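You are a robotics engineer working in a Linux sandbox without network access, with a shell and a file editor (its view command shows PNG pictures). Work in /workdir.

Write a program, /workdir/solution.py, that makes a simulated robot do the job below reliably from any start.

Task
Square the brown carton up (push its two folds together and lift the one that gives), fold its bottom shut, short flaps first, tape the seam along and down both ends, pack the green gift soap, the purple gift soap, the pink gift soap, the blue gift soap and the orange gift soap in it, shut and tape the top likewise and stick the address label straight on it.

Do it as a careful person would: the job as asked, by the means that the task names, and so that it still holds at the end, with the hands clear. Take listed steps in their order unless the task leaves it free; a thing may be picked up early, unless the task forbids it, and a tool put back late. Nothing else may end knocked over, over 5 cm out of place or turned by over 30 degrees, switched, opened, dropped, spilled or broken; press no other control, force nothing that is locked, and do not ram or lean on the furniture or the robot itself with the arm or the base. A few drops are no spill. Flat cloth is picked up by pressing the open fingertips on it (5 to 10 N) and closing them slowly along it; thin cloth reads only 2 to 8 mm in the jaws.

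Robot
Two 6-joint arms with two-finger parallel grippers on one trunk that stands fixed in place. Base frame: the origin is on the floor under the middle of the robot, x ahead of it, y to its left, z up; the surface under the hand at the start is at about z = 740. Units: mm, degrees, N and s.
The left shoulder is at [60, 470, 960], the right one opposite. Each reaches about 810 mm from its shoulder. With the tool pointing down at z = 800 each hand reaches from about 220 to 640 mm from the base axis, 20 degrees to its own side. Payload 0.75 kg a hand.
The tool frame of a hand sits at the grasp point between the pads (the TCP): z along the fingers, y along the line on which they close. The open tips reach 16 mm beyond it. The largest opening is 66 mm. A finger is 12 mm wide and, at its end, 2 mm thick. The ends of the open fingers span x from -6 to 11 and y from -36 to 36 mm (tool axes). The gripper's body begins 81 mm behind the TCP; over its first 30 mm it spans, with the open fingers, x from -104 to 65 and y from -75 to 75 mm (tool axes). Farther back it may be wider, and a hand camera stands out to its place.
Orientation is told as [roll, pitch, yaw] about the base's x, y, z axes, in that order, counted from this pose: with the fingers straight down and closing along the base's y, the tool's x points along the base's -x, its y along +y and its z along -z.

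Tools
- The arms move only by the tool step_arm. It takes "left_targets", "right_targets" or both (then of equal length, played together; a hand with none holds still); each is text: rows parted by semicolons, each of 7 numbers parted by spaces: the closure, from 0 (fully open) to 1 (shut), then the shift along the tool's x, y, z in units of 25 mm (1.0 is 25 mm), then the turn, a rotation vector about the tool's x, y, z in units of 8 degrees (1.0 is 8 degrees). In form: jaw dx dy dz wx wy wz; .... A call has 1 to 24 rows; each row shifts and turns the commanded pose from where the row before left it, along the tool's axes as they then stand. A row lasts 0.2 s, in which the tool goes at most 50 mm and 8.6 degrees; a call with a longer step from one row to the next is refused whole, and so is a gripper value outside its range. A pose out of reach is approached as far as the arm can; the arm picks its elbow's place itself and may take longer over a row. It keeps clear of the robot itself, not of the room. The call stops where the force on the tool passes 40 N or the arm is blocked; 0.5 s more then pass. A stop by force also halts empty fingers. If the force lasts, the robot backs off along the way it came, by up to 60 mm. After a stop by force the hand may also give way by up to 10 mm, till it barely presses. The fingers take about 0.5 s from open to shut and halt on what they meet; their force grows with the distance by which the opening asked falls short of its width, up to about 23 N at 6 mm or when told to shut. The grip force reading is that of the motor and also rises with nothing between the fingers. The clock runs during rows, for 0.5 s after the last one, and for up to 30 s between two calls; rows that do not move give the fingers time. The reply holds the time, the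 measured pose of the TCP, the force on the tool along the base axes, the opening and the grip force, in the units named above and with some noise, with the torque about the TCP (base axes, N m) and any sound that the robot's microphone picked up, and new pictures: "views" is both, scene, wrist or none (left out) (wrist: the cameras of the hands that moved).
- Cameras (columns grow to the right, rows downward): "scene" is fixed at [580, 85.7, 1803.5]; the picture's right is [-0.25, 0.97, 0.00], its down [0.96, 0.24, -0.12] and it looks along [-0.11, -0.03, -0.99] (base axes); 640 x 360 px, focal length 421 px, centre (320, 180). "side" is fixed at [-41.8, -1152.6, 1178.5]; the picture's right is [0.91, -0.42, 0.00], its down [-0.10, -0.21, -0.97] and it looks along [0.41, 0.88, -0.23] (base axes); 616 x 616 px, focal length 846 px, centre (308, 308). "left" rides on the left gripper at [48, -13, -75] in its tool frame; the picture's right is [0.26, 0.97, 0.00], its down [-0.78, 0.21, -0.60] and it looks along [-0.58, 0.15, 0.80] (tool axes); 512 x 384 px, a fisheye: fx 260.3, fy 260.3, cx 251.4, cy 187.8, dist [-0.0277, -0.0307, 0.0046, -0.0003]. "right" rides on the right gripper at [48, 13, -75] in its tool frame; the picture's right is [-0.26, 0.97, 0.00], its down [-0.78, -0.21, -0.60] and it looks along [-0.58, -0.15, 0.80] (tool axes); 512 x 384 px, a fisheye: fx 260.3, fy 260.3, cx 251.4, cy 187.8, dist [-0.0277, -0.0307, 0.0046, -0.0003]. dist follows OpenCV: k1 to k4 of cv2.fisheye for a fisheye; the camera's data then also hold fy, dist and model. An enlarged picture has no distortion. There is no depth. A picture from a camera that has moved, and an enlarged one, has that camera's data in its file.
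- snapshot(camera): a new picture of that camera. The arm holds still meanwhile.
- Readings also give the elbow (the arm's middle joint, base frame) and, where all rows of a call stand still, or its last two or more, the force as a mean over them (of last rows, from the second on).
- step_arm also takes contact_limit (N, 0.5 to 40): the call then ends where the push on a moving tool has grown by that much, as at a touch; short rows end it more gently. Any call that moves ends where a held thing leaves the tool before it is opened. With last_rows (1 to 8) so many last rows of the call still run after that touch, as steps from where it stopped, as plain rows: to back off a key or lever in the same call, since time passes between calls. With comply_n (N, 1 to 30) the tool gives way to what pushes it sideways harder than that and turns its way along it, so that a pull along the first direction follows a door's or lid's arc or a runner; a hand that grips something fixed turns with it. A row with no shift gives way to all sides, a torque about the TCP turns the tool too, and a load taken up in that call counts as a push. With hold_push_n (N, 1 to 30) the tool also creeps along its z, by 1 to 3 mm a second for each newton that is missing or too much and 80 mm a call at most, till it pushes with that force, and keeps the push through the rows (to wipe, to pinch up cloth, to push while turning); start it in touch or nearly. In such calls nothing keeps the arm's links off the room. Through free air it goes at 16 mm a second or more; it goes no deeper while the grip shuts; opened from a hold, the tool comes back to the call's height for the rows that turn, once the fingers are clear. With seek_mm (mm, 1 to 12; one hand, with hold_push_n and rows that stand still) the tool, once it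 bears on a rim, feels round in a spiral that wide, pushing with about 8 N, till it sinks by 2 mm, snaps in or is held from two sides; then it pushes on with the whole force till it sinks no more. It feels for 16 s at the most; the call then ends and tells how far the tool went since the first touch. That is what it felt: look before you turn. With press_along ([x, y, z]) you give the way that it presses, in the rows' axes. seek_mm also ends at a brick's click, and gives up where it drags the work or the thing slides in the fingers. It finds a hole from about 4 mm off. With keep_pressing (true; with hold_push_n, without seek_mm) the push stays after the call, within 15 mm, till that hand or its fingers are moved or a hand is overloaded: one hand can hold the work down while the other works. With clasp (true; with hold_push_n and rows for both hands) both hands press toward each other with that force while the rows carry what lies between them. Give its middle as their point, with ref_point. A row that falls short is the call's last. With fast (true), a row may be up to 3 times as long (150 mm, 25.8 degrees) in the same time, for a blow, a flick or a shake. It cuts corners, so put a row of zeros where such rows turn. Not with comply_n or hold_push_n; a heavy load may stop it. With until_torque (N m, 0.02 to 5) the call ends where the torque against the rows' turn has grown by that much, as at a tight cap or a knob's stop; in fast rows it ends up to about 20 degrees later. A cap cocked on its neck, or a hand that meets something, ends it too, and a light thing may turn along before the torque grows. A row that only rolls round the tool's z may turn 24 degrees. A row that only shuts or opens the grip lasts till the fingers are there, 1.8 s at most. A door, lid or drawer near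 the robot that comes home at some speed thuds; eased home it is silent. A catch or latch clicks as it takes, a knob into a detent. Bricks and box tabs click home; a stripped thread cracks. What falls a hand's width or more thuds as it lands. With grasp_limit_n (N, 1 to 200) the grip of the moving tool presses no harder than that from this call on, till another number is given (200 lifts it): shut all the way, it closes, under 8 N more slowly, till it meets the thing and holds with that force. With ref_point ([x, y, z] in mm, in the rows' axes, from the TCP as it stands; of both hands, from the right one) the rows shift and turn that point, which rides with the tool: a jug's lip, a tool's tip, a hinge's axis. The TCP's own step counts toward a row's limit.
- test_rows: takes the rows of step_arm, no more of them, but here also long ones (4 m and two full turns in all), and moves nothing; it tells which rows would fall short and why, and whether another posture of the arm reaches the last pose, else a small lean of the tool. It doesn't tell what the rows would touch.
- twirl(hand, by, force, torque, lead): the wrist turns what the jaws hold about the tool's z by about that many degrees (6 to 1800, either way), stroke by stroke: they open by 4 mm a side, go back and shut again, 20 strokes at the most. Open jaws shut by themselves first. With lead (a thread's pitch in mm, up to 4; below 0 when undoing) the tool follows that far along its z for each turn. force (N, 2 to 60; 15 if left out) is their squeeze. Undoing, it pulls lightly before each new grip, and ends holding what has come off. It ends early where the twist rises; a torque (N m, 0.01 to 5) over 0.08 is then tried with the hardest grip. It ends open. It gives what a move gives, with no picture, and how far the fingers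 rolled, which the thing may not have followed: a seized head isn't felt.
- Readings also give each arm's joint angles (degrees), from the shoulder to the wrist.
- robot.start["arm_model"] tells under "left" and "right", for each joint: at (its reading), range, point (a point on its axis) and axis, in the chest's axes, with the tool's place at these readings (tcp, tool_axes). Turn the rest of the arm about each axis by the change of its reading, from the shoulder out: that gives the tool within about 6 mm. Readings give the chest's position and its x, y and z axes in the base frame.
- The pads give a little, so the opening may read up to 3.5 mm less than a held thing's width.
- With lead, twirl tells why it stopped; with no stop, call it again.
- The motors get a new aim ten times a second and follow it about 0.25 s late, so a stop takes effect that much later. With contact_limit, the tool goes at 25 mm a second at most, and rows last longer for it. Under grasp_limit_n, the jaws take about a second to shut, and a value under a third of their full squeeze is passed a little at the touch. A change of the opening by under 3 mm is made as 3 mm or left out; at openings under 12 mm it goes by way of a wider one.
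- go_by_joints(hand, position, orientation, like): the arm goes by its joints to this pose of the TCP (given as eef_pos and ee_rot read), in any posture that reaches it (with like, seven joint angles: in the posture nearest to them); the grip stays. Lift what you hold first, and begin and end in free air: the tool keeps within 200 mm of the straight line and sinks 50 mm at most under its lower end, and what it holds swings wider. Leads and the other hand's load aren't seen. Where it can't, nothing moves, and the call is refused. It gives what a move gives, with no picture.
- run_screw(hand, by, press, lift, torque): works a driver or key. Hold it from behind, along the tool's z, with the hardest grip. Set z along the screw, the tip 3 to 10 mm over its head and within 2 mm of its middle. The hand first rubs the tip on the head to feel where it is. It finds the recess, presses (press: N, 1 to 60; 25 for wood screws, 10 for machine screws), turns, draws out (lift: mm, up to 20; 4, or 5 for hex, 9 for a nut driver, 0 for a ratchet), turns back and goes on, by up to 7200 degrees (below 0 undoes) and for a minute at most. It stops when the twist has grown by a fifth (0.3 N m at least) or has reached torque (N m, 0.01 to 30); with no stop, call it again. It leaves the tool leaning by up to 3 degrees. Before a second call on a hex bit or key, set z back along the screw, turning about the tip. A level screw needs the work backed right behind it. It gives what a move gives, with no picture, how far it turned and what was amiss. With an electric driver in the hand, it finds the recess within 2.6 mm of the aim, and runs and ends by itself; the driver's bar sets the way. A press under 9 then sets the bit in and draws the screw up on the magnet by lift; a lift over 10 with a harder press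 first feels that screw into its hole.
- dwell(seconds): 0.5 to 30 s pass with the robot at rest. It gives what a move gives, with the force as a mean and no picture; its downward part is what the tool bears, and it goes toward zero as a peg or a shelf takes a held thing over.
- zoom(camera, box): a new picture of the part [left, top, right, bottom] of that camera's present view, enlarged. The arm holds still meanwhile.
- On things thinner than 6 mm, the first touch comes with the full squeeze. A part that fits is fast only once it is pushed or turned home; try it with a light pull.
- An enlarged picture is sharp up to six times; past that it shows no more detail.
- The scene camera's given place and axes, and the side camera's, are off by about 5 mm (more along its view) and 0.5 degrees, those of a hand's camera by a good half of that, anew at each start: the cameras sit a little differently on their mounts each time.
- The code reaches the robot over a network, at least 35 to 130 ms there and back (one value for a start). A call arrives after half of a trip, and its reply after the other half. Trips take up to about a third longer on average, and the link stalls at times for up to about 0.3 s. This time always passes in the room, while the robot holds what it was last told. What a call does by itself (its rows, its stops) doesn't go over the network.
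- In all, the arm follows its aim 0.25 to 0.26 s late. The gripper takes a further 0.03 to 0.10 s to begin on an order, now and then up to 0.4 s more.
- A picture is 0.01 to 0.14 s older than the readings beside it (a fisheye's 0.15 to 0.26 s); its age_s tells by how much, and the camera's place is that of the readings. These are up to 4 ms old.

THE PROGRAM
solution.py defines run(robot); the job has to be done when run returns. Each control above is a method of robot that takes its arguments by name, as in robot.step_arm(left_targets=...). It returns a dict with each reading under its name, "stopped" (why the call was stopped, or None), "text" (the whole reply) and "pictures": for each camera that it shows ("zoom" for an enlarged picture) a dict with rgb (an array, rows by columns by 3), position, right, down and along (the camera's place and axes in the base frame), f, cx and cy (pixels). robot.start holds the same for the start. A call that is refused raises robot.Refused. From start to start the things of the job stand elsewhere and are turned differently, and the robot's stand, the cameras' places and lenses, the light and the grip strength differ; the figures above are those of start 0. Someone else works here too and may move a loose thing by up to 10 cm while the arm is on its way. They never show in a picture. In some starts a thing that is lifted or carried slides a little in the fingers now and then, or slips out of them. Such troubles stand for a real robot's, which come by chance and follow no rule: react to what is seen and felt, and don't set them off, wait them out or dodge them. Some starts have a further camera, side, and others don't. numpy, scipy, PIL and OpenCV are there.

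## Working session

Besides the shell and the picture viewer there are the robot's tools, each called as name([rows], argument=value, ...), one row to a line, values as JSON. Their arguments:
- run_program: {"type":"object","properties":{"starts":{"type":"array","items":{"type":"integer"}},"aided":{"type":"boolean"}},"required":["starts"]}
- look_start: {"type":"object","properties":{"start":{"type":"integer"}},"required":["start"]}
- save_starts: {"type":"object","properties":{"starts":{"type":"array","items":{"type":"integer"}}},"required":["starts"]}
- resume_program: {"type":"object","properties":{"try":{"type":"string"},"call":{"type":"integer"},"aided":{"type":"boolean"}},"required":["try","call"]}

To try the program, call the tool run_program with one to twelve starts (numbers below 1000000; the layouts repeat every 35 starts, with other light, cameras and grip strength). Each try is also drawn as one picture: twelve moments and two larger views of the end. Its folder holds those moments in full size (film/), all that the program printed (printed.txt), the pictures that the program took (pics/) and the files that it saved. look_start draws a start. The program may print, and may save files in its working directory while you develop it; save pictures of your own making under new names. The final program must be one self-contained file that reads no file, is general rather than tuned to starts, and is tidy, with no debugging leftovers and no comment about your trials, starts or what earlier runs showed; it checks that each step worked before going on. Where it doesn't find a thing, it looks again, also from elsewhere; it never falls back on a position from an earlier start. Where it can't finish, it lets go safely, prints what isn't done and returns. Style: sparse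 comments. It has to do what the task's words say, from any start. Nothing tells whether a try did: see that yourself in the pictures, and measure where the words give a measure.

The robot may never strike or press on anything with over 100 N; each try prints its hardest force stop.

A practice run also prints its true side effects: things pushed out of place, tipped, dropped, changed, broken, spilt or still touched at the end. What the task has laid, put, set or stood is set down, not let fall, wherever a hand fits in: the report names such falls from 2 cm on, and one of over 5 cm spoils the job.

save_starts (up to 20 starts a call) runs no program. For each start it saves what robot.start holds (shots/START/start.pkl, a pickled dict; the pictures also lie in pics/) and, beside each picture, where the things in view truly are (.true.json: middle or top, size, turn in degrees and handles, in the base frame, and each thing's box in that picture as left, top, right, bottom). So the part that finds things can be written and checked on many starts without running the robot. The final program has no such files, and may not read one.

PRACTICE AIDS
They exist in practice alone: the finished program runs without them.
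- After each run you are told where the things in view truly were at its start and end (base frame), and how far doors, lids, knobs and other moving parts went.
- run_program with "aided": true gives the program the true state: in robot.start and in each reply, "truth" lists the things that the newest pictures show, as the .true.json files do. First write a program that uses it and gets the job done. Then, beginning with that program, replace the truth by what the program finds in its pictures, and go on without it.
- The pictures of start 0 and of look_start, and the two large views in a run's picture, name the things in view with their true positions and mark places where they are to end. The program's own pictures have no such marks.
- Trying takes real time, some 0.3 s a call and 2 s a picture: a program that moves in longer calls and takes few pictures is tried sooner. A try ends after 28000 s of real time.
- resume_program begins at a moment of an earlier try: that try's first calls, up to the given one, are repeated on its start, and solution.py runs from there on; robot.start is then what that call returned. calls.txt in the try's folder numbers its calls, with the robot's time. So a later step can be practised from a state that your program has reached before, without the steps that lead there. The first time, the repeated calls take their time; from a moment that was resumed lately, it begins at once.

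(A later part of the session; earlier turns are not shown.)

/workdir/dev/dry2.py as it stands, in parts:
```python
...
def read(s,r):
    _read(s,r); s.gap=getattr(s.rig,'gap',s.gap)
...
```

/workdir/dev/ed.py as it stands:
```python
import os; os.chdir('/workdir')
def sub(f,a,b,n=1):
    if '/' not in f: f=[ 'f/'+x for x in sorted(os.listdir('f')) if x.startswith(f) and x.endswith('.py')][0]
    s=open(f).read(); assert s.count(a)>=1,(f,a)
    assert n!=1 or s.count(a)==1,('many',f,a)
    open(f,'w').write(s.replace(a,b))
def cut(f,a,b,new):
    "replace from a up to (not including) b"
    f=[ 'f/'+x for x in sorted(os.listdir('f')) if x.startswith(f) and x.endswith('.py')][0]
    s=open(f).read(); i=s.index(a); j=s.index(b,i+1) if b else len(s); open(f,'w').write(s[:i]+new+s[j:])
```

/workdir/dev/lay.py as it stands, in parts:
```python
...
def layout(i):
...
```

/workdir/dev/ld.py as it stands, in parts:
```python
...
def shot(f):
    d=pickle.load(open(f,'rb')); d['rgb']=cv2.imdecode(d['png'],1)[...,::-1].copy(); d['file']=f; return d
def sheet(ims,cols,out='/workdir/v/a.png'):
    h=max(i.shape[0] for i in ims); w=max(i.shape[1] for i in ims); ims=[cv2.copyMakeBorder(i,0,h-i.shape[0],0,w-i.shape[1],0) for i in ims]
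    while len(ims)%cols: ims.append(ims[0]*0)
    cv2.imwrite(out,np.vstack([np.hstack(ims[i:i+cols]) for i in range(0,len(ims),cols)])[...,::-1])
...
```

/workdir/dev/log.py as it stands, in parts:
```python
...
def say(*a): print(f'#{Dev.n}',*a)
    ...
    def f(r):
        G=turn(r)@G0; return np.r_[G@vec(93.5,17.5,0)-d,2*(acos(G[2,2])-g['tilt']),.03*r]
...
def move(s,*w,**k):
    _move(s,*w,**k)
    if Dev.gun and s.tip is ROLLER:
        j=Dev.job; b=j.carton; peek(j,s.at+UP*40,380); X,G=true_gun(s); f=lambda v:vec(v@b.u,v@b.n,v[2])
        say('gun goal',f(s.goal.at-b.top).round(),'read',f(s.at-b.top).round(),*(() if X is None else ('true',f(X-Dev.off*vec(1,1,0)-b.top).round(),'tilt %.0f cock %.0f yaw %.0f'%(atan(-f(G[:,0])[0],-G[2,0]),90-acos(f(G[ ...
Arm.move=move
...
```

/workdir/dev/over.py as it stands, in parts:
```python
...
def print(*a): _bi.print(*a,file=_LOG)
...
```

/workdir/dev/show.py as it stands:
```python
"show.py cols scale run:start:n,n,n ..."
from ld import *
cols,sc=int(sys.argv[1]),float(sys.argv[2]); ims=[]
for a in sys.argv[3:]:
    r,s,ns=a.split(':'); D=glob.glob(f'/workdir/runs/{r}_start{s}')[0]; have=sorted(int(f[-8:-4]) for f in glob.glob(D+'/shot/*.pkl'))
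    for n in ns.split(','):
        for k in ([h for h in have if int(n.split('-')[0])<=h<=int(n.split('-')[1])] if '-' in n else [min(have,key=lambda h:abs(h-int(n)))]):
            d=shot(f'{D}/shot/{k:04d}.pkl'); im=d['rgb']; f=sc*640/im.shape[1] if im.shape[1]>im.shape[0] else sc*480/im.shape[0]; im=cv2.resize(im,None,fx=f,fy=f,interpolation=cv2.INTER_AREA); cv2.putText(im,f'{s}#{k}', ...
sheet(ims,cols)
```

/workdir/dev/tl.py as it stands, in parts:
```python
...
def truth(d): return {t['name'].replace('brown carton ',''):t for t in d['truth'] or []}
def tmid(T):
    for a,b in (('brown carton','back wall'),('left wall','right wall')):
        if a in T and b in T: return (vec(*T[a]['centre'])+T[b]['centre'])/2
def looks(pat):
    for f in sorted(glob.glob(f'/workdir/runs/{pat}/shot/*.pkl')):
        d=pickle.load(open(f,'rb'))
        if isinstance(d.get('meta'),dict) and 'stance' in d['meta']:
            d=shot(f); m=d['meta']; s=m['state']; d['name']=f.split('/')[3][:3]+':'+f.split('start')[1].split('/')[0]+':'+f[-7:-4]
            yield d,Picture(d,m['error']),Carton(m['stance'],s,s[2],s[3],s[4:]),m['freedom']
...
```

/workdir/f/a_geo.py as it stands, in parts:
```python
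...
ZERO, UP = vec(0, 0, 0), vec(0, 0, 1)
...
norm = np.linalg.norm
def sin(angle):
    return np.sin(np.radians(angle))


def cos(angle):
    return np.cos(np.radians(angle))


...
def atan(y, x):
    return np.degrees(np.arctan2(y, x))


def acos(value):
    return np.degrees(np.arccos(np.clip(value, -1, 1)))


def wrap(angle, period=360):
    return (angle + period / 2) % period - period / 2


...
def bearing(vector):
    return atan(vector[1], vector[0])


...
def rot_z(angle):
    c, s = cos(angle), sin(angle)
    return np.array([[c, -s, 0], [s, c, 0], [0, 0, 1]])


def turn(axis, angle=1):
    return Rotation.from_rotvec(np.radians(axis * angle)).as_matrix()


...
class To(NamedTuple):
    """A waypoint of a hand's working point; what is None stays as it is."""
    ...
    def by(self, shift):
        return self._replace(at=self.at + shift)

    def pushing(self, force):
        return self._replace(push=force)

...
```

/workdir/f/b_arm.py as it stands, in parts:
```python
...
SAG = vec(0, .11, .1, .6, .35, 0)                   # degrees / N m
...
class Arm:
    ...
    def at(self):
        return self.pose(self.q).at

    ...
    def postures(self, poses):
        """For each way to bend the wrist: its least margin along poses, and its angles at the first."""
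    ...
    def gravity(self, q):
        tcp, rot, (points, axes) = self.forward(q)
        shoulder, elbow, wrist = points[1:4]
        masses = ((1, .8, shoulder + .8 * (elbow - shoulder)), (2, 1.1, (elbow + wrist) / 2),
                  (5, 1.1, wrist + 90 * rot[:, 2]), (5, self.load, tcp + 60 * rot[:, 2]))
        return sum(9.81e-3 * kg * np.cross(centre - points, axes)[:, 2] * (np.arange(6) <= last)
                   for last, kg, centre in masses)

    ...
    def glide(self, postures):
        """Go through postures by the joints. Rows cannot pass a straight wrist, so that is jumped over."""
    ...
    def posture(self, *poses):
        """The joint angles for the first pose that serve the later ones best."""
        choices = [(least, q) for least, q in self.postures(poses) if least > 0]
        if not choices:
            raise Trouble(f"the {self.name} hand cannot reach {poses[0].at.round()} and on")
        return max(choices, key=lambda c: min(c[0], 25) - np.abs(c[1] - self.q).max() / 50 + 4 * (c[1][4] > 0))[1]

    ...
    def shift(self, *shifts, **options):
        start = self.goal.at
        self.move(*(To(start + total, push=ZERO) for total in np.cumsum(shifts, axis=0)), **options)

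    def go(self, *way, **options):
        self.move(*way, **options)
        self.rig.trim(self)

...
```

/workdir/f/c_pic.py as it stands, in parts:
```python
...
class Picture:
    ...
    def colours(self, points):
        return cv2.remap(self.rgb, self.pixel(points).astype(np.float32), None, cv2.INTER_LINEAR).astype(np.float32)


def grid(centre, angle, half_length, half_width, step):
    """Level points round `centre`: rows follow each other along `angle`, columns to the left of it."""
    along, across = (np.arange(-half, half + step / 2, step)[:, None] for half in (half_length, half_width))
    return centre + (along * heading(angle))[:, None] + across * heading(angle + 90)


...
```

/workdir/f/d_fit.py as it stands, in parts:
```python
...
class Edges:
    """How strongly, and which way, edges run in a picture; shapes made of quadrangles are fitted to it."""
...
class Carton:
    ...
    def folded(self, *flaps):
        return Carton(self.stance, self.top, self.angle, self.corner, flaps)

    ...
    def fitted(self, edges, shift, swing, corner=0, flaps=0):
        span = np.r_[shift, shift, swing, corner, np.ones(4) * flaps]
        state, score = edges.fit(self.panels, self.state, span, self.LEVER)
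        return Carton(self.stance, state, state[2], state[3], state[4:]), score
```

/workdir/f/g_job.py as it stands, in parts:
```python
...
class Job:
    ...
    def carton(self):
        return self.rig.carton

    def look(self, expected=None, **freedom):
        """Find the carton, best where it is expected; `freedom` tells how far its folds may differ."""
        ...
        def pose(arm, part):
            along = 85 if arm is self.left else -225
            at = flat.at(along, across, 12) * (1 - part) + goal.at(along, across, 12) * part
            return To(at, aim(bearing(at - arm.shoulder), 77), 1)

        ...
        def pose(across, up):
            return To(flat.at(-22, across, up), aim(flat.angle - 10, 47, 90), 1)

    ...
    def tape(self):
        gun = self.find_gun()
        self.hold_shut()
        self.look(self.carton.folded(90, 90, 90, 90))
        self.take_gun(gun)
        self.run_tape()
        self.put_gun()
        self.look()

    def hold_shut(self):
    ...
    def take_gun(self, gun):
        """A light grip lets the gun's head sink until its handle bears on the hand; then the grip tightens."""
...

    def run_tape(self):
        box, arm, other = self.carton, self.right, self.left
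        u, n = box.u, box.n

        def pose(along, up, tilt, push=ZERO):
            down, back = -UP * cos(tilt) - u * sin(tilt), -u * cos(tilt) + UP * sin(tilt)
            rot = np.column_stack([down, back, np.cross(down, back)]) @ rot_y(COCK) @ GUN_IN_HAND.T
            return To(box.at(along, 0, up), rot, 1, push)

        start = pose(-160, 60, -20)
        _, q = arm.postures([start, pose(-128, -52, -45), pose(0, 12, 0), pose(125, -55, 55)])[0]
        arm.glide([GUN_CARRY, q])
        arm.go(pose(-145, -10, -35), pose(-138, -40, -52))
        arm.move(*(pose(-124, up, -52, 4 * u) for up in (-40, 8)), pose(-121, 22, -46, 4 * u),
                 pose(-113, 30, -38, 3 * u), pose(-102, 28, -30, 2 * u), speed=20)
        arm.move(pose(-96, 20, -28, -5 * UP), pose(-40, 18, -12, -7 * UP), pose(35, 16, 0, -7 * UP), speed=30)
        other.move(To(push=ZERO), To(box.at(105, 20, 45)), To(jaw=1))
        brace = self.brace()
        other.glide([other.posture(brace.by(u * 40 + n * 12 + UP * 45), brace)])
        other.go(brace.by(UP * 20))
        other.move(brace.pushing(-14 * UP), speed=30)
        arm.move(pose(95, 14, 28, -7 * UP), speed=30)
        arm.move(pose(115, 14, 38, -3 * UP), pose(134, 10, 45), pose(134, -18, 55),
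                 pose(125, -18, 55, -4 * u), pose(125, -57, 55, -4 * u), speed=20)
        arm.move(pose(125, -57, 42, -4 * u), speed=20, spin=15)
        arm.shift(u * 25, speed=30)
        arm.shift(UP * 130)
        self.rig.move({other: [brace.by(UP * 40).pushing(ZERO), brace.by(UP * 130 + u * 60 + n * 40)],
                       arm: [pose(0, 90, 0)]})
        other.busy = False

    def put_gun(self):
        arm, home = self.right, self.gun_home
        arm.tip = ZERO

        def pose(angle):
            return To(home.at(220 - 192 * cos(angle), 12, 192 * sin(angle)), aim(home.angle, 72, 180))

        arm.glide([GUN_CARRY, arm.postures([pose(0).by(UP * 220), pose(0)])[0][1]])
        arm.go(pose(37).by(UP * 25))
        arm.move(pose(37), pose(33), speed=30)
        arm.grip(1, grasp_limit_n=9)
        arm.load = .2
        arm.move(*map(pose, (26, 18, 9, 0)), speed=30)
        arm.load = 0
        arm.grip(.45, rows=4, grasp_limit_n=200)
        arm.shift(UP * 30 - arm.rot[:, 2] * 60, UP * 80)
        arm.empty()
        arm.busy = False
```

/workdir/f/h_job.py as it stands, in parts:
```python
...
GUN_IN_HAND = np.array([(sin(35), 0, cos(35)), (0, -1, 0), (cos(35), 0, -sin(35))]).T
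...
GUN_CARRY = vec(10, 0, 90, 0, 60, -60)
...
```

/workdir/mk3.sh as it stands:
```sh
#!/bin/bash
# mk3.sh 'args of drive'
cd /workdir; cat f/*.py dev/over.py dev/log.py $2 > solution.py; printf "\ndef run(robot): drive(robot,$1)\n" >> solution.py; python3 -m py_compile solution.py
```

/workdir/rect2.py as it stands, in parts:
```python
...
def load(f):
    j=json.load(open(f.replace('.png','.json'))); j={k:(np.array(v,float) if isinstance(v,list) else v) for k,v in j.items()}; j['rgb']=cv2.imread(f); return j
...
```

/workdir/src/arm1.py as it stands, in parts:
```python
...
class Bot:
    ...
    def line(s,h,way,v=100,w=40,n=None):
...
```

```bash
cd /workdir/dev; cat > t_look.py <<'E'
from tl import *
for d,p,e,fr in looks(sys.argv[1]):
    if 'pack' in d['tag'] or e.corner<5 or e.flaps.min()<85: continue
    E=Edges(p,e.middle); near,s=e.fitted(E,20,10,**fr); far,r=e.fitted(E,130,35); m=tmid(truth(d))
    g=p.rgb.max(axis=2); ref=np.median(p.colours(grid(e.top,e.angle,60,100,5)).max(axis=2)); dark=cv2.dilate((g<.42*ref).astype(np.uint8),np.ones((int(10*E.scale)|1,)*2))
    E.field=E.field*(1-dark)[...,None]; n2,s2=e.fitted(E,12,5,**fr)
    print(d['name'],e.stance[:8],'%.2f %.2f'%(s,r),(far.top-near.top)[:2].round(),'' if m is None else (m-near.middle)[:2].round(),'masked %.2f'%s2,'' if m is None else (m-n2.middle)[:2].round(),round(n2.angle-near.angle,1))
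E
python3 t_look.py '10[78]*'; python3 show.py 3 .8 107:13:194 107:20:214,262 107:30:195,243 107:5:200,249 108:20:549
```

```text
107:13:194 on its f 0.15 0.21 [27. 87.] [ 18. -17.] masked 0.12 [-4.  7.] 4.5
107:13:244 on its f 0.20 0.19 [ 61. -64.]  masked 0.07  -8.1
107:20:214 on its f 0.18 0.18 [ -83. -104.] [ 4. -2.] masked 0.15 [1. 1.] 0.4
107:20:262 on its f 0.32 0.32 [-0. -0.]  masked 0.14  0.7
107:30:195 on its f 0.33 0.33 [ 0. -0.] [-5.  6.] masked 0.15 [-5.  7.] 0.2
107:30:243 on its f 0.36 0.36 [-0.  0.]  masked 0.18  -0.2
107:5:200 on its f 0.29 0.29 [ 0. -0.] [5. 1.] masked 0.14 [ 6. -0.] 0.2
107:5:249 on its f 0.36 0.36 [ 0. -0.]  masked 0.14  0.4
108:20:549 standing 0.22 0.24 [-46. -58.] [2. 2.] masked 0.18 [2. 1.] 1.0
108:20:603 standing 0.22 0.20 [  47. -112.]  masked 0.09  0.8
108:20:640 standing 0.22 0.20 [  33. -101.]  masked 0.09  1.0
```

View /workdir/v/a.png

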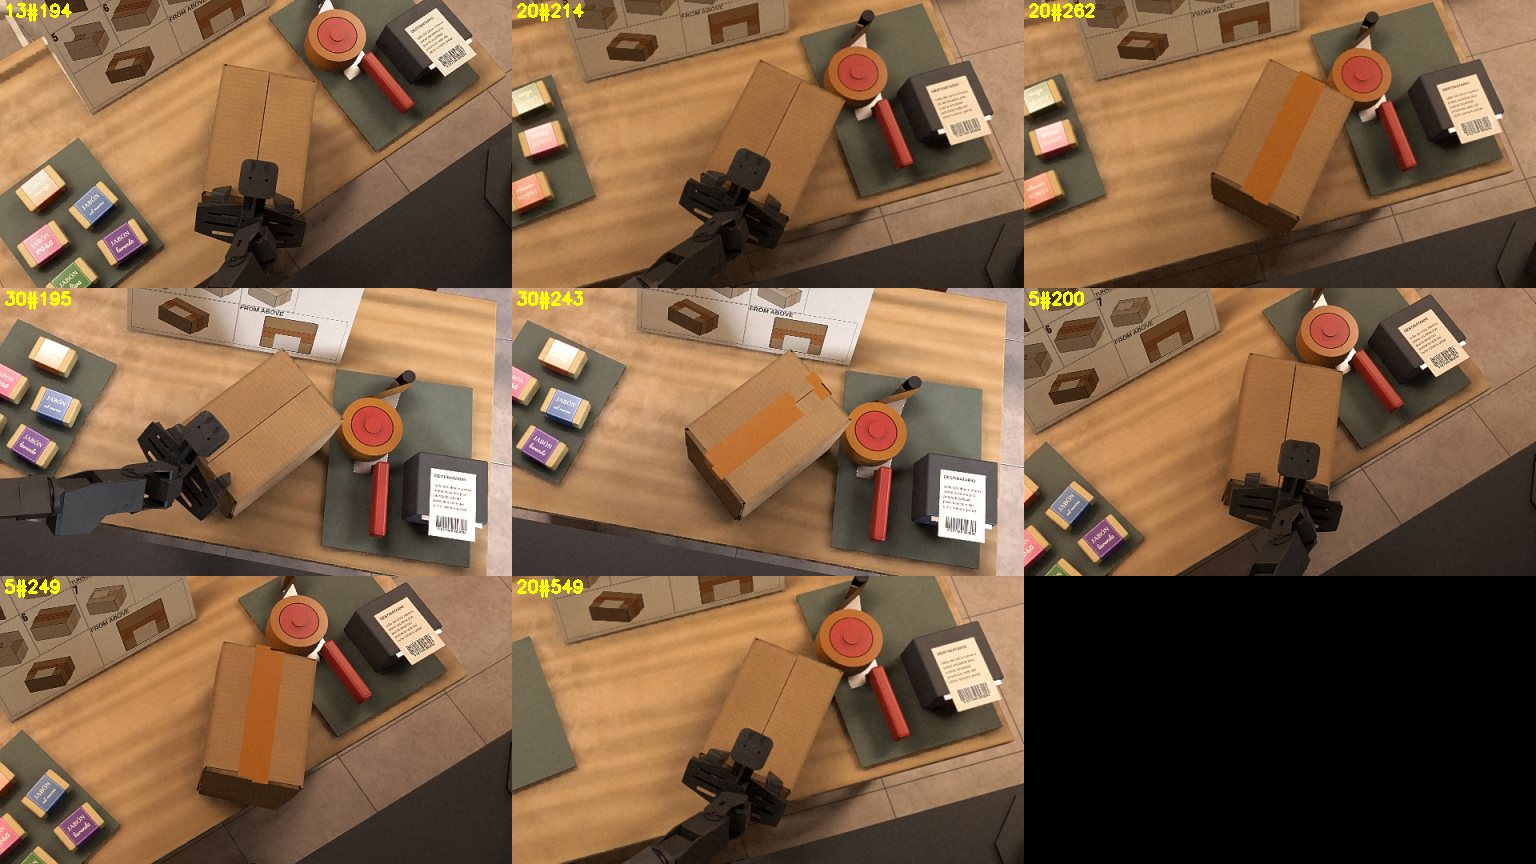

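```bash
cd /workdir; for s in 30 20 5; do grep -h "gun goal\|NOTE heard" runs/107_start$s/printed.txt | cut -c1-140 | head -16; echo; done; cd dev; python3 show.py 4 .8 107:30:205-236
```

```text
#208 gun goal [-138.   -0.  -40.] read [-137.   -1.  -46.] true [-143.   -4.  -44.] tilt -51 cock 10 yaw -8
#211 NOTE heard: rip, rip, rip
#213 gun goal [-102.   -0.   28.] read [-86.   4.  33.] true [-92.  -1.  34.] tilt -31 cock 10 yaw -4
#214 NOTE heard: snap, rip, rip
#216 gun goal [35.  0. 16.] read [31. -3. 15.] true [35. -7. 18.] tilt -1 cock 10 yaw -0
#221 NOTE heard: rip, rip
#222 gun goal [95.  0. 14.] read [100.  -5.  15.] true [100. -11.  16.] tilt 28 cock 10 yaw 6
#223 NOTE heard: rip
#225 gun goal [125.   0. -57.] read [122.   3. -55.] true [129.  -7. -63.] tilt 53 cock 10 yaw 7
#226 NOTE heard: snap
#227 gun goal [125.  -0. -57.] read [122.   4. -51.] true [131.  -3. -58.] tilt 40 cock 11 yaw 7
#229 gun goal [150.  -0. -57.] read [152.   1. -58.] true [162.  -9. -65.] tilt 39 cock 10 yaw 6
#231 gun goal [150.   0.  73.] read [152.   3.  75.] true [161.  -6.  69.] tilt 38 cock 12 yaw 8

#226 gun goal [-138.   -0.  -40.] read [-139.   -1.  -45.] true [-136.    1.  -39.] tilt -51 cock 12 yaw -10
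#229 NOTE heard: rip, rip, rip
#231 gun goal [-102.   -0.   28.] read [-87.   3.  36.] true [-87.   4.  37.] tilt -30 cock 12 yaw -7
#232 NOTE heard: rip, rip, rip, rip
#234 gun goal [35.  0. 16.] read [33. -8. 13.] true [44. -6. 18.] tilt -1 cock 11 yaw 0
#235 NOTE heard: rip
#240 NOTE heard: rip, rip
#241 gun goal [95.  0. 14.] read [101.  -8.  14.] true [106.  -5.  17.] tilt 27 cock 12 yaw 6
#244 gun goal [125.  -0. -57.] read [118.   1. -54.] true [131.   2. -60.] tilt 53 cock 11 yaw 8
#245 NOTE heard: snap
#246 gun goal [125.  -0. -57.] read [118.   3. -52.] true [132.   3. -55.] tilt 41 cock 12 yaw 6
#248 gun goal [150.   0. -57.] read [151.  -2. -57.] true [166.   1. -60.] tilt 39 cock 12 yaw 7
#250 gun goal [150.  -0.  73.] read [153.  -2.  72.] true [167.   1.  68.] tilt 39 cock 12 yaw 7

#213 gun goal [-138.    0.  -40.] read [-138.   -3.  -45.] true [-141.   -2.  -42.] tilt -51 cock 11 yaw -9
#215 NOTE heard: rip, rip
#217 gun goal [-102.    0.   28.] read [-86.   6.  34.] true [-88.   4.  32.] tilt -31 cock 11 yaw -5
#218 NOTE heard: rip, rip, rip, rip
#220 gun goal [35.  0. 16.] read [34. -3. 16.] true [37. -8. 16.] tilt -1 cock 10 yaw 4
#227 NOTE heard: rip, rip
#228 gun goal [95. -0. 14.] read [103.  -5.  14.] true [101.  -5.  15.] tilt 27 cock 10 yaw 7
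#231 gun goal [125.  -0. -57.] read [124.   2. -57.] true [129.   3. -62.] tilt 53 cock 11 yaw 7
#232 NOTE heard: snap
#233 gun goal [125.  -0. -57.] read [124.   4. -54.] true [130.   3. -58.] tilt 40 cock 11 yaw 7
#235 gun goal [150.  -0. -57.] read [151.   0. -60.] true [157.   2. -63.] tilt 40 cock 11 yaw 6
#237 gun goal [150.  -0.  73.] read [156.   4.  70.] true [159.   4.  68.] tilt 39 cock 13 yaw 8
```

View /workdir/v/a.png

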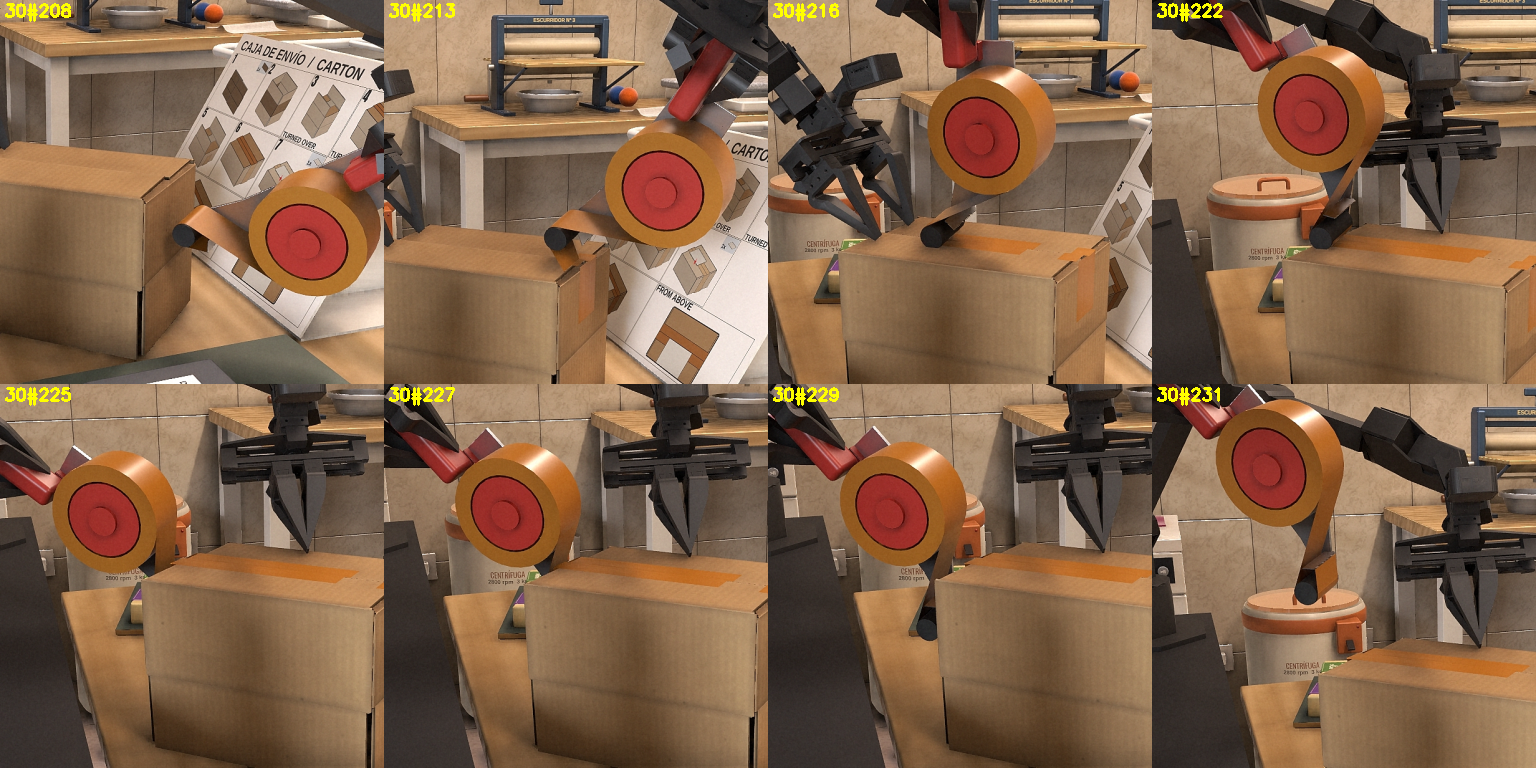

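```bash
cd /workdir/dev; python3 show.py 3 .9 107:20:282 107:5:267 107:30:263 107:20:250 107:5:237 108:20:547
```

```text
(no output)
```

View /workdir/v/a.png

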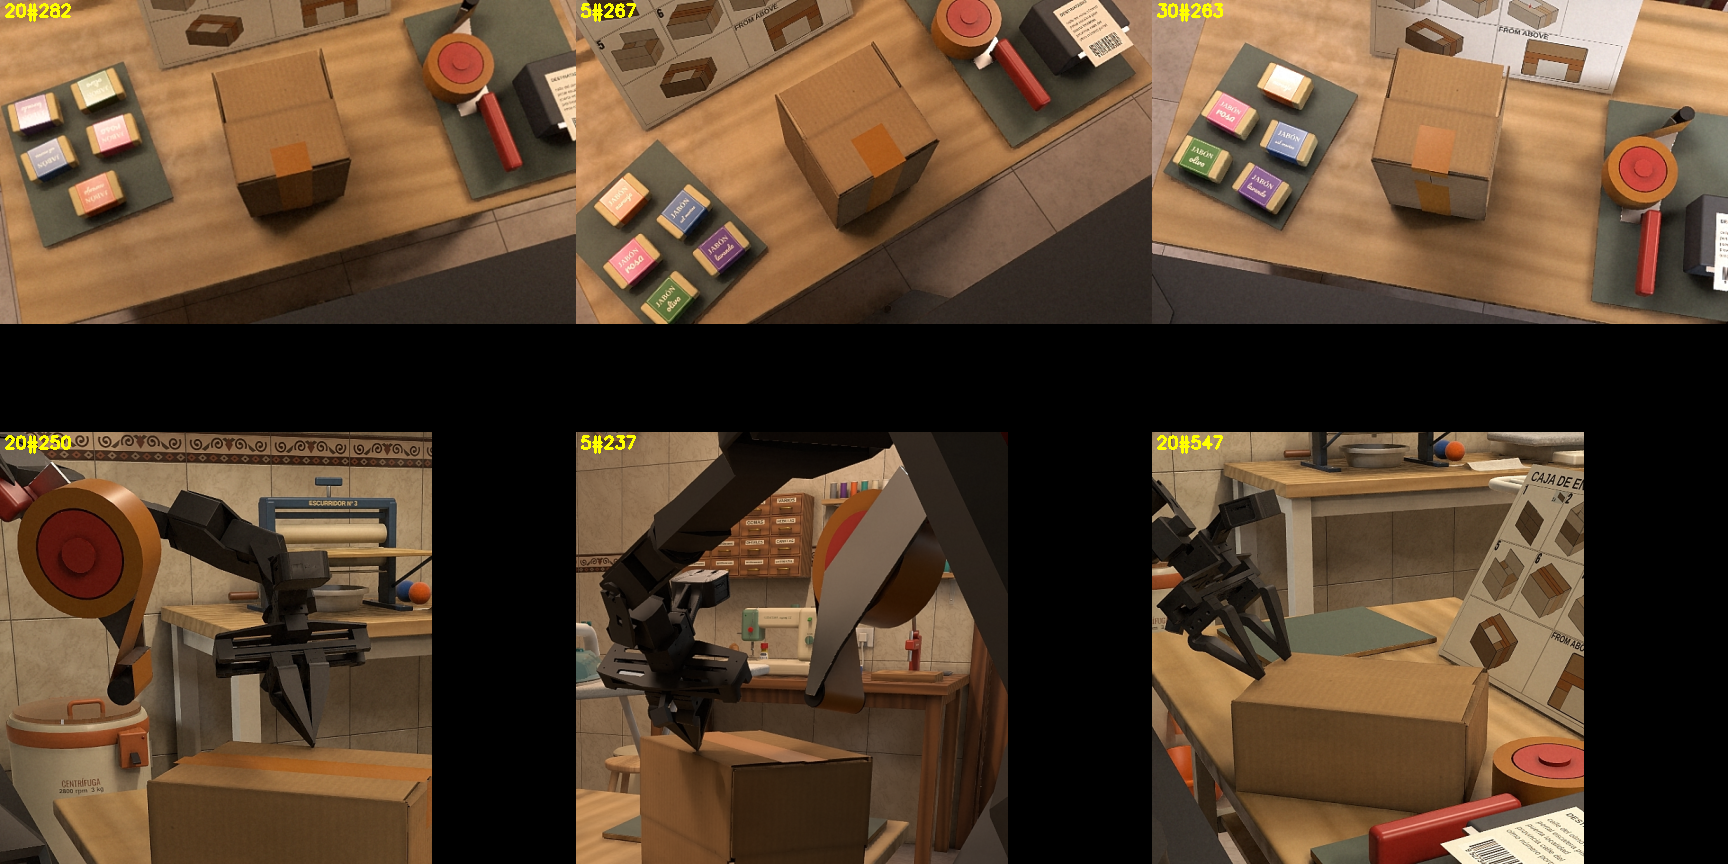

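```bash
cd /workdir/dev; cat > t_tail.py <<'E'
from tl import *
ims=[]
for d,p,e,fr in looks(sys.argv[1]):
    if not('tape' in d['tag'] or 'label' in d['tag']) : continue
    if 'tape' in d['tag'] and d['name'][-3:] in '194 214 195 200 549'.split(): continue
    c,s=e.fitted(Edges(p,e.middle),20,10)
    t=np.arange(-190,190,.7); n=np.arange(-90,90,.7)
    P=c.top+np.clip(t,-112,112)[None,:,None]*c.u+n[:,None,None]*c.n-UP*np.maximum(np.abs(t)-112,0)[None,:,None]
    im=(255*(p.colours(P)/255)**.6).astype(np.uint8); cv2.putText(im,d['name'],(4,16),0,.55,(255,255,0),2)
    for k in (-152,-112,112,152): cv2.line(im,(int((k+190)/.7),0),(int((k+190)/.7),25),(0,255,255),1)
    ims.append(im)
for a in sys.argv[2:]:
    r,s,n,x,y=a.split(':'); im=shot(f'/workdir/runs/{r}_start{s}/shot/{int(n):04d}.pkl')['rgb']; h=im.shape[0]; x,y=int(float(x)*h),int(float(y)*h); ims.append((255*(cv2.resize(im[y-64:y+64,x-135:x+135],None,fx=2,fy=2)/255)**.6).astype(np.uint8))
sheet(ims,3)
E
python3 t_tail.py '107*' 108:20:547:.72:.72 107:30:489:.68:.65
```

```text
(no output)
```

View /workdir/v/a.png

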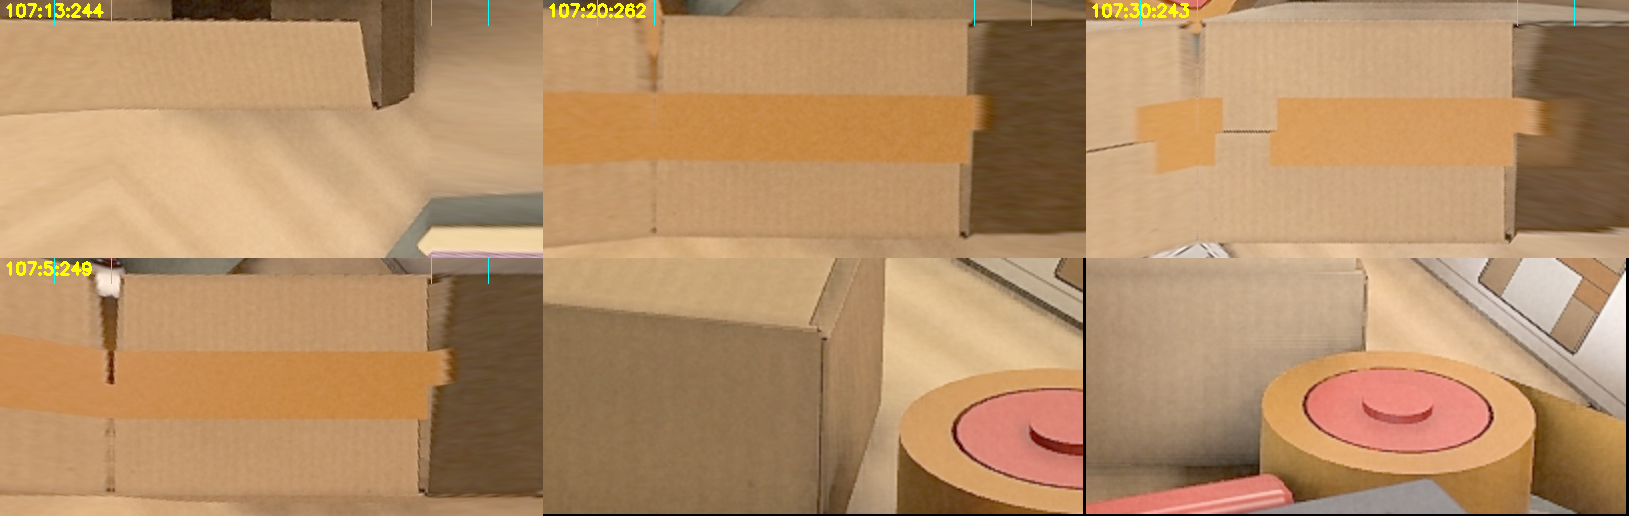

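```bash
cd /workdir; grep "== [56]" runs/107_start{20,5,30}/printed.txt; python3 - <<'E'
import sys; sys.path.insert(0,'/workdir/dev')
from ed import *
sub('g_job',"""        self.look(self.carton.folded(90, 90, 90, 90))
        self.take_gun(gun)""","""        self.take_gun(gun)""")
sub('g_job',"""        self.put_gun()
        self.look()
""","""        self.put_gun()
        self.look(self.carton.folded(90, 90, 90, 90))
""")
sub('g_job',"""        arm.move(*(pose(-124, up, -52, 4 * u) for up in (-40, 8)), pose(-121, 22, -46, 4 * u),
                 pose(-113, 30, -38, 3 * u), pose(-102, 28, -30, 2 * u), speed=20)
        arm.move(pose(-96, 20, -28, -5 * UP), pose(-40, 18, -12, -7 * UP), pose(35, 16, 0, -7 * UP), speed=30)
""","""        arm.move(*(pose(-124, up, -52, 4 * u) for up in (-40, 8)), pose(-121, 22, -46, 3 * u),
                 pose(-113, 27, -38, 1.5 * u), pose(-100, 26, -30), speed=20)
        arm.move(pose(-98, 15, -28, -7 * UP), To(), speed=20)
        arm.move(pose(-40, 15, -12, -7 * UP), pose(35, 15, 0, -7 * UP), speed=30)
""")
s=open('f/g_job.py').read(); a=s.index('    def run_tape'); b=s.index('    def put_gun'); t=s[a:b]
i=t.index("        arm.move(pose(115, 14, 38"); j=t.index("        arm.move(pose(125, -57, 42")
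t=t[:i]+'''        arm.move(pose(115, 14, 38, -3 * UP), pose(134, 10, 45), speed=20)
        arm.move(pose(134, -18, 55), speed=20)
        for F,T in ((4,55),(4,63),(5.5,55),(7,55)):
            say('TRY',F,T)
            arm.move(pose(125, -18, T, -F * u), speed=20)
            self.rig.sounds=[]
            arm.move(pose(125, -57, T, -F * u), speed=20)
            say('cmd',((arm.pose(arm.row.ordered+SAG*arm.gravity(arm.q)).at-box.top)@u).round())
            if 'rip' in self.rig.sounds: break
            arm.move(pose(134, -50, T), pose(134, -18, T), speed=20)
'''+t[j:]
open('dev/x4.py','w').write('\nif 1:\n'+t+'Job.run_tape=run_tape\n')
E
./mk3.sh "resume=('107',5),last=5" dev/x4.py
```

```text
runs/107_start20/printed.txt:#199 == 5 tape the bottom t376 real456
runs/107_start20/printed.txt:#262 == 6 turn the carton over t497 real669
runs/107_start5/printed.txt:#186 == 5 tape the bottom t350 real426
runs/107_start5/printed.txt:#249 == 6 turn the carton over t471 real636
runs/107_start30/printed.txt:#181 == 5 tape the bottom t334 real430
runs/107_start30/printed.txt:#243 == 6 turn the carton over t454 real646
```

resume_program(try="107_start20", call=199, aided=true)

```text
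start 20: the program ran to its end; ended at 523 s after 90 calls; force stops 0; side effects: none; picture: runs/109_start20/film.png
truly, at the start (base frame, mm): brown carton middle [478.0, 74.0, 742.0], turned -85.0 degrees; green gift soap middle [615.0, 306.0, 764.0], turned 100.0 degrees; brown carton inside top [438.0, 70.0, 818.0], turned -85.0 degrees; purple gift soap middle [602.0, 415.0, 764.0], turned 93.0 degrees; pink gift soap middle [531.0, 296.0, 764.0], turned 95.0 degrees; blue gift soap middle [517.0, 405.0, 764.0], turned 102.0 degrees; orange gift soap middle [440.0, 340.0, 764.0], turned 99.0 degrees; address label middle [372.0, -438.0, 824.0], turned -89.0 degrees; brown carton back bottom flap middle [408.0, -83.0, 751.0], turned to 0.0 degrees (shut 90.0, open 0.0); brown carton right bottom flap middle [415.0, -118.0, 744.0], turned to -0.0 degrees (shut 90.0, open 0.0); brown carton front bottom flap middle [394.0, 66.0, 742.0], turned to 0.0 degrees (shut 90.0, open 0.0); brown carton back wall middle [491.0, -76.0, 751.0], turned to 178.0 degrees (shut 90.0, open 0.0); brown carton left bottom flap middle [395.0, 101.0, 748.0], turned to 0.0 degrees (shut 90.0, open 0.0); brown carton right wall middle [495.0, -111.0, 744.0], turned to 2.0 degrees (shut 90.0, open 0.0); soap board middle [524.0, 351.0, 744.0], turned 97.0 degrees; brown carton left wall middle [474.0, 109.0, 748.0], turned to 2.0 degrees (shut 90.0, open 0.0)
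truly, at the end (base frame, mm): brown carton middle [333.0, -147.0, 861.0], turned -42.0 degrees; green gift soap middle [615.0, 306.0, 764.0], turned 100.0 degrees; brown carton inside top [384.0, -89.0, 901.0], turned -42.0 degrees; purple gift soap middle [602.0, 415.0, 764.0], turned 93.0 degrees; pink gift soap middle [531.0, 296.0, 764.0], turned 95.0 degrees; blue gift soap middle [517.0, 405.0, 764.0], turned 102.0 degrees; orange gift soap middle [440.0, 340.0, 764.0], turned 99.0 degrees; address label middle [372.0, -438.0, 824.0], turned -89.0 degrees
truly, parts that move: brown carton back bottom flap turns from 90 (shut) to 0 (open) degrees: 0 at the start, -2.5 to 90.3 on the way, 90.3 at the end; brown carton right bottom flap turns from 90 (shut) to 0 (open) degrees: -0 at the start, -0 to 146.7 on the way, 90 at the end; brown carton front bottom flap turns from 90 (shut) to 0 (open) degrees: 0 at the start, -1.7 to 90.3 on the way, 90.2 at the end; brown carton back wall turns from 90 (shut) to 0 (open) degrees: 178 at the start, 45.5 to 178 on the way, 91.4 at the end; brown carton left bottom flap turns from 90 (shut) to 0 (open) degrees: 0 at the start, 0 to 148.8 on the way, 90 at the end; brown carton right wall turns from 90 (shut) to 0 (open) degrees: 2 at the start, 2 to 134.5 on the way, 88.6 at the end; brown carton left wall turns from 90 (shut) to 0 (open) degrees: 2 at the start, 2 to 134.5 on the way, 88.6 at the end; brown carton back top flap turns from 90 (shut) to 0 (open) degrees: 0 at the start, -0.1 to 1.4 on the way, 0.6 at the end
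```

```bash
cd /workdir; cut -c1-200 runs/109_start20/log.txt; cd dev; python3 t_tail.py '109*'
```

```text
#199 == 5 tape the bottom t0 real465
#211 followed 6 l at [91. -1.  9.] lag [ 1.  1. -4.] push [ 1.  2. -9.]
#212 end hold_shut lz915
#219 gap 22.8 lag [-0.7  0.8 -1.2]
#222 gap 21.7 lag [0.6 1.7 3.3]
#223 end take_gun lz915 rz882
#226 gun goal [-138.   -0.  -40.] read [-139.   -2.  -46.] true [-140.   12.  -36.] tilt -51 cock 14 yaw -12
#229 NOTE heard: rip, rip
#231 gun goal [-100.    0.   26.] read [-99.  -1.  25.] true [-101.    7.   31.] tilt -29 cock 13 yaw -5
#232 NOTE heard: rip
#233 gun goal [-98.   0.  15.] read [-112.  -13.    5.] true [-105.   -3.   17.] tilt -27 cock 12 yaw -6
#234 NOTE heard: rip, rip
#235 gun goal [35. -0. 15.] read [33. -8.  8.] true [45.  2. 17.] tilt -2 cock 12 yaw 0
#242 NOTE heard: snap, rip
#243 gun goal [95.  0. 14.] read [120. -16.  -5.] true [131.  -4.  -0.] tilt 23 cock 11 yaw 5
#245 gun goal [134.  -0.  10.] read [137.  -2.   8.] true [149.  11.  10.] tilt 43 cock 14 yaw 9
#247 gun goal [134.  -0. -18.] read [135.   0. -21.] true [147.  12. -20.] tilt 54 cock 14 yaw 10
#247 TRY 4 55
#249 gun goal [125.  -0. -18.] read [116.   3. -17.] true [131.  15. -19.] tilt 53 cock 13 yaw 10
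#251 gun goal [125.  -0. -57.] read [115.   2. -55.] true [130.  15. -56.] tilt 54 cock 13 yaw 10
#251 cmd 103.0
#253 gun goal [134.   0. -18.] read [136.  -1. -20.] true [152.  13. -23.] tilt 52 cock 14 yaw 11
#253 TRY 4 63
#255 gun goal [125.  -0. -18.] read [116.   1. -17.] true [131.  14. -22.] tilt 61 cock 13 yaw 10
#257 gun goal [125.  -0. -57.] read [116.   1. -56.] true [131.  14. -61.] tilt 61 cock 13 yaw 10
#257 cmd 107.0
#259 gun goal [134.   0. -18.] read [136.  -0. -22.] true [149.  12. -25.] tilt 61 cock 14 yaw 12
#259 TRY 5.5 55
#261 gun goal [125.   0. -18.] read [114.   3. -13.] true [129.  14. -17.] tilt 54 cock 13 yaw 9
#263 gun goal [125.  -0. -57.] read [113.   3. -53.] true [130.  17. -57.] tilt 53 cock 13 yaw 10
#263 cmd 95.0
#265 gun goal [134.   0. -18.] read [137.   1. -20.] true [153.  14. -23.] tilt 52 cock 14 yaw 11
#265 TRY 7 55
#267 gun goal [125.   0. -18.] read [110.   3. -13.] true [130.  17. -21.] tilt 52 cock 13 yaw 9
#269 gun goal [125.  -0. -57.] read [109.   5. -51.] true [129.  19. -58.] tilt 52 cock 14 yaw 10
#269 cmd 88.0
#271 gun goal [134.   0. -18.] read [139.  -0. -21.] true [161.  12. -28.] tilt 49 cock 14 yaw 11
#273 gun goal [125.  -0. -57.] read [110.   5. -50.] true [132.  18. -54.] tilt 39 cock 14 yaw 9
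#275 gun goal [150.   0. -57.] read [152.   1. -57.] true [175.  13. -61.] tilt 37 cock 14 yaw 9
#277 gun goal [150.   0.  73.] read [152.   1.  73.] true [165.   0.  70.] tilt 39 cock 10 yaw 5
#278 NOTE heard: snap
#284 gap 22.3 lag [ 1.2 -4.9 -1.8]
#287 end put_gun
#289 look on its [382 -87  49  87  90  90  90  90] moved [-2  0  0] true-est [ 3.1 -3.1 -1. ] -2 w89 b[90 90 90 90] t[? ? 1 ?]
#289 DONE t523 real761
```

View /workdir/v/a.png

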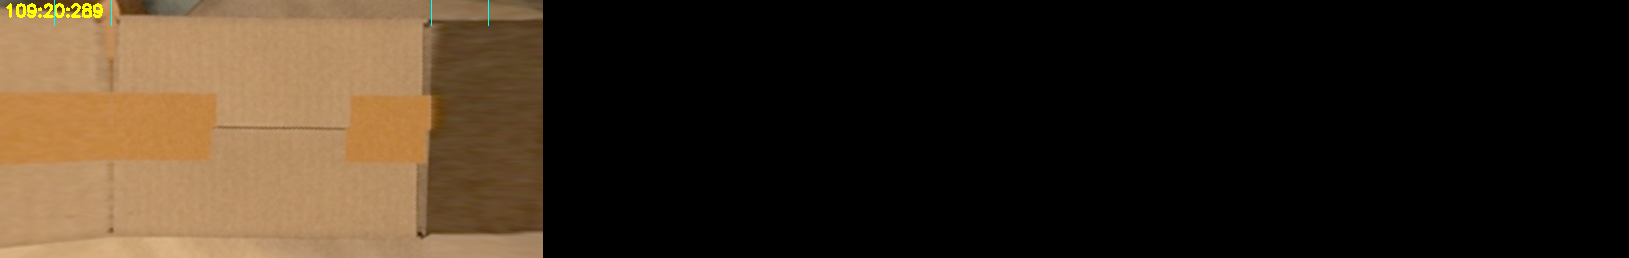

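```bash
cd /workdir; cat > dev/x4.py <<'E'

def run_tape(self):
        box, arm, other = self.carton, self.right, self.left
        u, n = box.u, box.n

        def pose(along, up, tilt, push=ZERO, lean=12, swing=0):
            down, back = -UP * cos(tilt) - u * sin(tilt), -u * cos(tilt) + UP * sin(tilt)
            rot = rot_z(swing) @ turn(u, -lean) @ np.column_stack([down, back, np.cross(down, back)]) @ GUN_IN_HAND.T
            return To(box.at(along, 0, up), rot, 1, push)

        start = pose(-160, 60, -20)
        _, q = arm.postures([start, pose(-128, -52, -45), pose(0, 12, 0), pose(125, -55, 55)])[0]
        arm.glide([GUN_CARRY, q])
        arm.go(pose(-145, -10, -35), pose(-138, -40, -52, ZERO, 22))
        arm.move(*(pose(-124, up, -52, 4 * u, 22) for up in (-40, 8)), speed=20)
        arm.move(pose(-121, 22, -46, 3 * u, 15),
                 pose(-113, 27, -38, 1.5 * u, 10), pose(-100, 26, -30, ZERO, 4), speed=20)
        arm.move(pose(-96, 15, -28, -5 * UP, 4), To(), speed=20)
        arm.move(pose(-40, 15, -12, -5 * UP, 4), speed=30)
        arm.move(pose(0, 15, -5, -5 * UP, 4, 12), speed=30)
        arm.move(pose(35, 15, 0, -5 * UP, 4, 20), speed=30)
        arm.move(pose(35, 15, 0, -5 * UP, 4, 0), speed=30)
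        other.move(To(push=ZERO), To(box.at(105, 20, 45)), To(jaw=1))
        brace = self.brace()
        other.glide([other.posture(brace.by(u * 40 + n * 12 + UP * 45), brace)])
        other.go(brace.by(UP * 20))
        other.move(brace.pushing(-14 * UP), speed=30)
        arm.move(pose(90, 14, 28, -5 * UP, 4), speed=30)
        arm.move(pose(112, 14, 38, -2 * UP, 5), pose(134, 10, 45, ZERO, 12), speed=20)
        arm.move(pose(134, -18, 55, ZERO, 22), speed=20)
        for L,S in ((22,0),(16,0),(10,0),(5,0)):
            say('TRY',L,S)
            self.rig.sounds=[]
            arm.move(pose(125, -18, 55, -4 * u, L, S), speed=20)
            arm.move(pose(125, -57, 55, -4 * u, L, S), speed=20)
            if 'rip' in self.rig.sounds: break
            arm.move(pose(134, -50, 55, ZERO, L, S), pose(134, -18, 55, ZERO, L, S), speed=20)
        arm.move(pose(125, -57, 42, -4 * u, L, S), speed=20, spin=15)
        arm.shift(u * 25, speed=30)
        arm.shift(UP * 130)
        self.rig.move({other: [brace.by(UP * 40).pushing(ZERO), brace.by(UP * 130 + u * 60 + n * 40)],
                       arm: [pose(0, 90, 0)]})
        other.busy = False
Job.run_tape=run_tape
E
python3 - <<'E'
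import sys; sys.path.insert(0,'/workdir/dev')
from ed import *
sub('dev/log.py',"""'tilt %.0f cock %.0f yaw %.0f'%(atan(-f(G[:,0])[0],-G[2,0]),90-acos(f(G[:,0])[1]),wrap(bearing(G[:,2])-b.angle+180))""","""'tilt %.0f lean %.0f swing %.0f'%(atan(-f(G[:,0])[0],-G[2,0]),acos(G[2,2])-90,wrap(bearing(G[:,2])-b.angle+180))""")
E
./mk3.sh "resume=('107',5),last=5" dev/x4.py; cd dev; cat > t_D.py <<'E'
from ld import *
from lay import layout
B=pickle.load(open('bounds.pkl','rb')); o=[]
for i in range(35):
    L=layout(i); E=B[i][0]
    if i in (9,16,17,21,34): E=min((208,258,308),key=lambda e:abs(L['label'][0]-e-118))
    Y0=L['label'][1]+198; p=np.array([max(E+102,385),max(Y0+142,-105)]); o.append((round(np.linalg.norm(p-(60,-470))),i,round(E),round(Y0)))
print(sorted(o))
E
python3 t_D.py
```

```text
[(489, 1, 208, -317), (489, 10, 258, -330), (489, 12, 258, -304), (489, 13, 258, -302), (489, 15, 208, -281), (489, 27, 208, -323), (489, 29, 208, -282), (494, 20, 258, -240), (496, 34, 258, -237), (501, 2, 258, -231), (504, 18, 208, -227), (506, 6, 308, -278), (506, 28, 308, -337), (509, 30, 208, -220), (519, 21, 258, -207), (520, 9, 308, -228), (522, 24, 208, -204), (523, 0, 308, -223), (523, 32, 208, -202), (526, 3, 258, -198), (526, 5, 308, -219), (533, 25, 208, -190), (537, 8, 258, -185), (537, 23, 258, -185), (539, 4, 258, -182), (544, 16, 208, -176), (546, 31, 258, -173), (549, 17, 258, -169), (549, 22, 308, -189), (551, 14, 308, -186), (555, 11, 308, -181), (567, 7, 258, -147), (574, 26, 258, -139), (598, 19, 308, -127), (610, 33, 308, -113)]
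```

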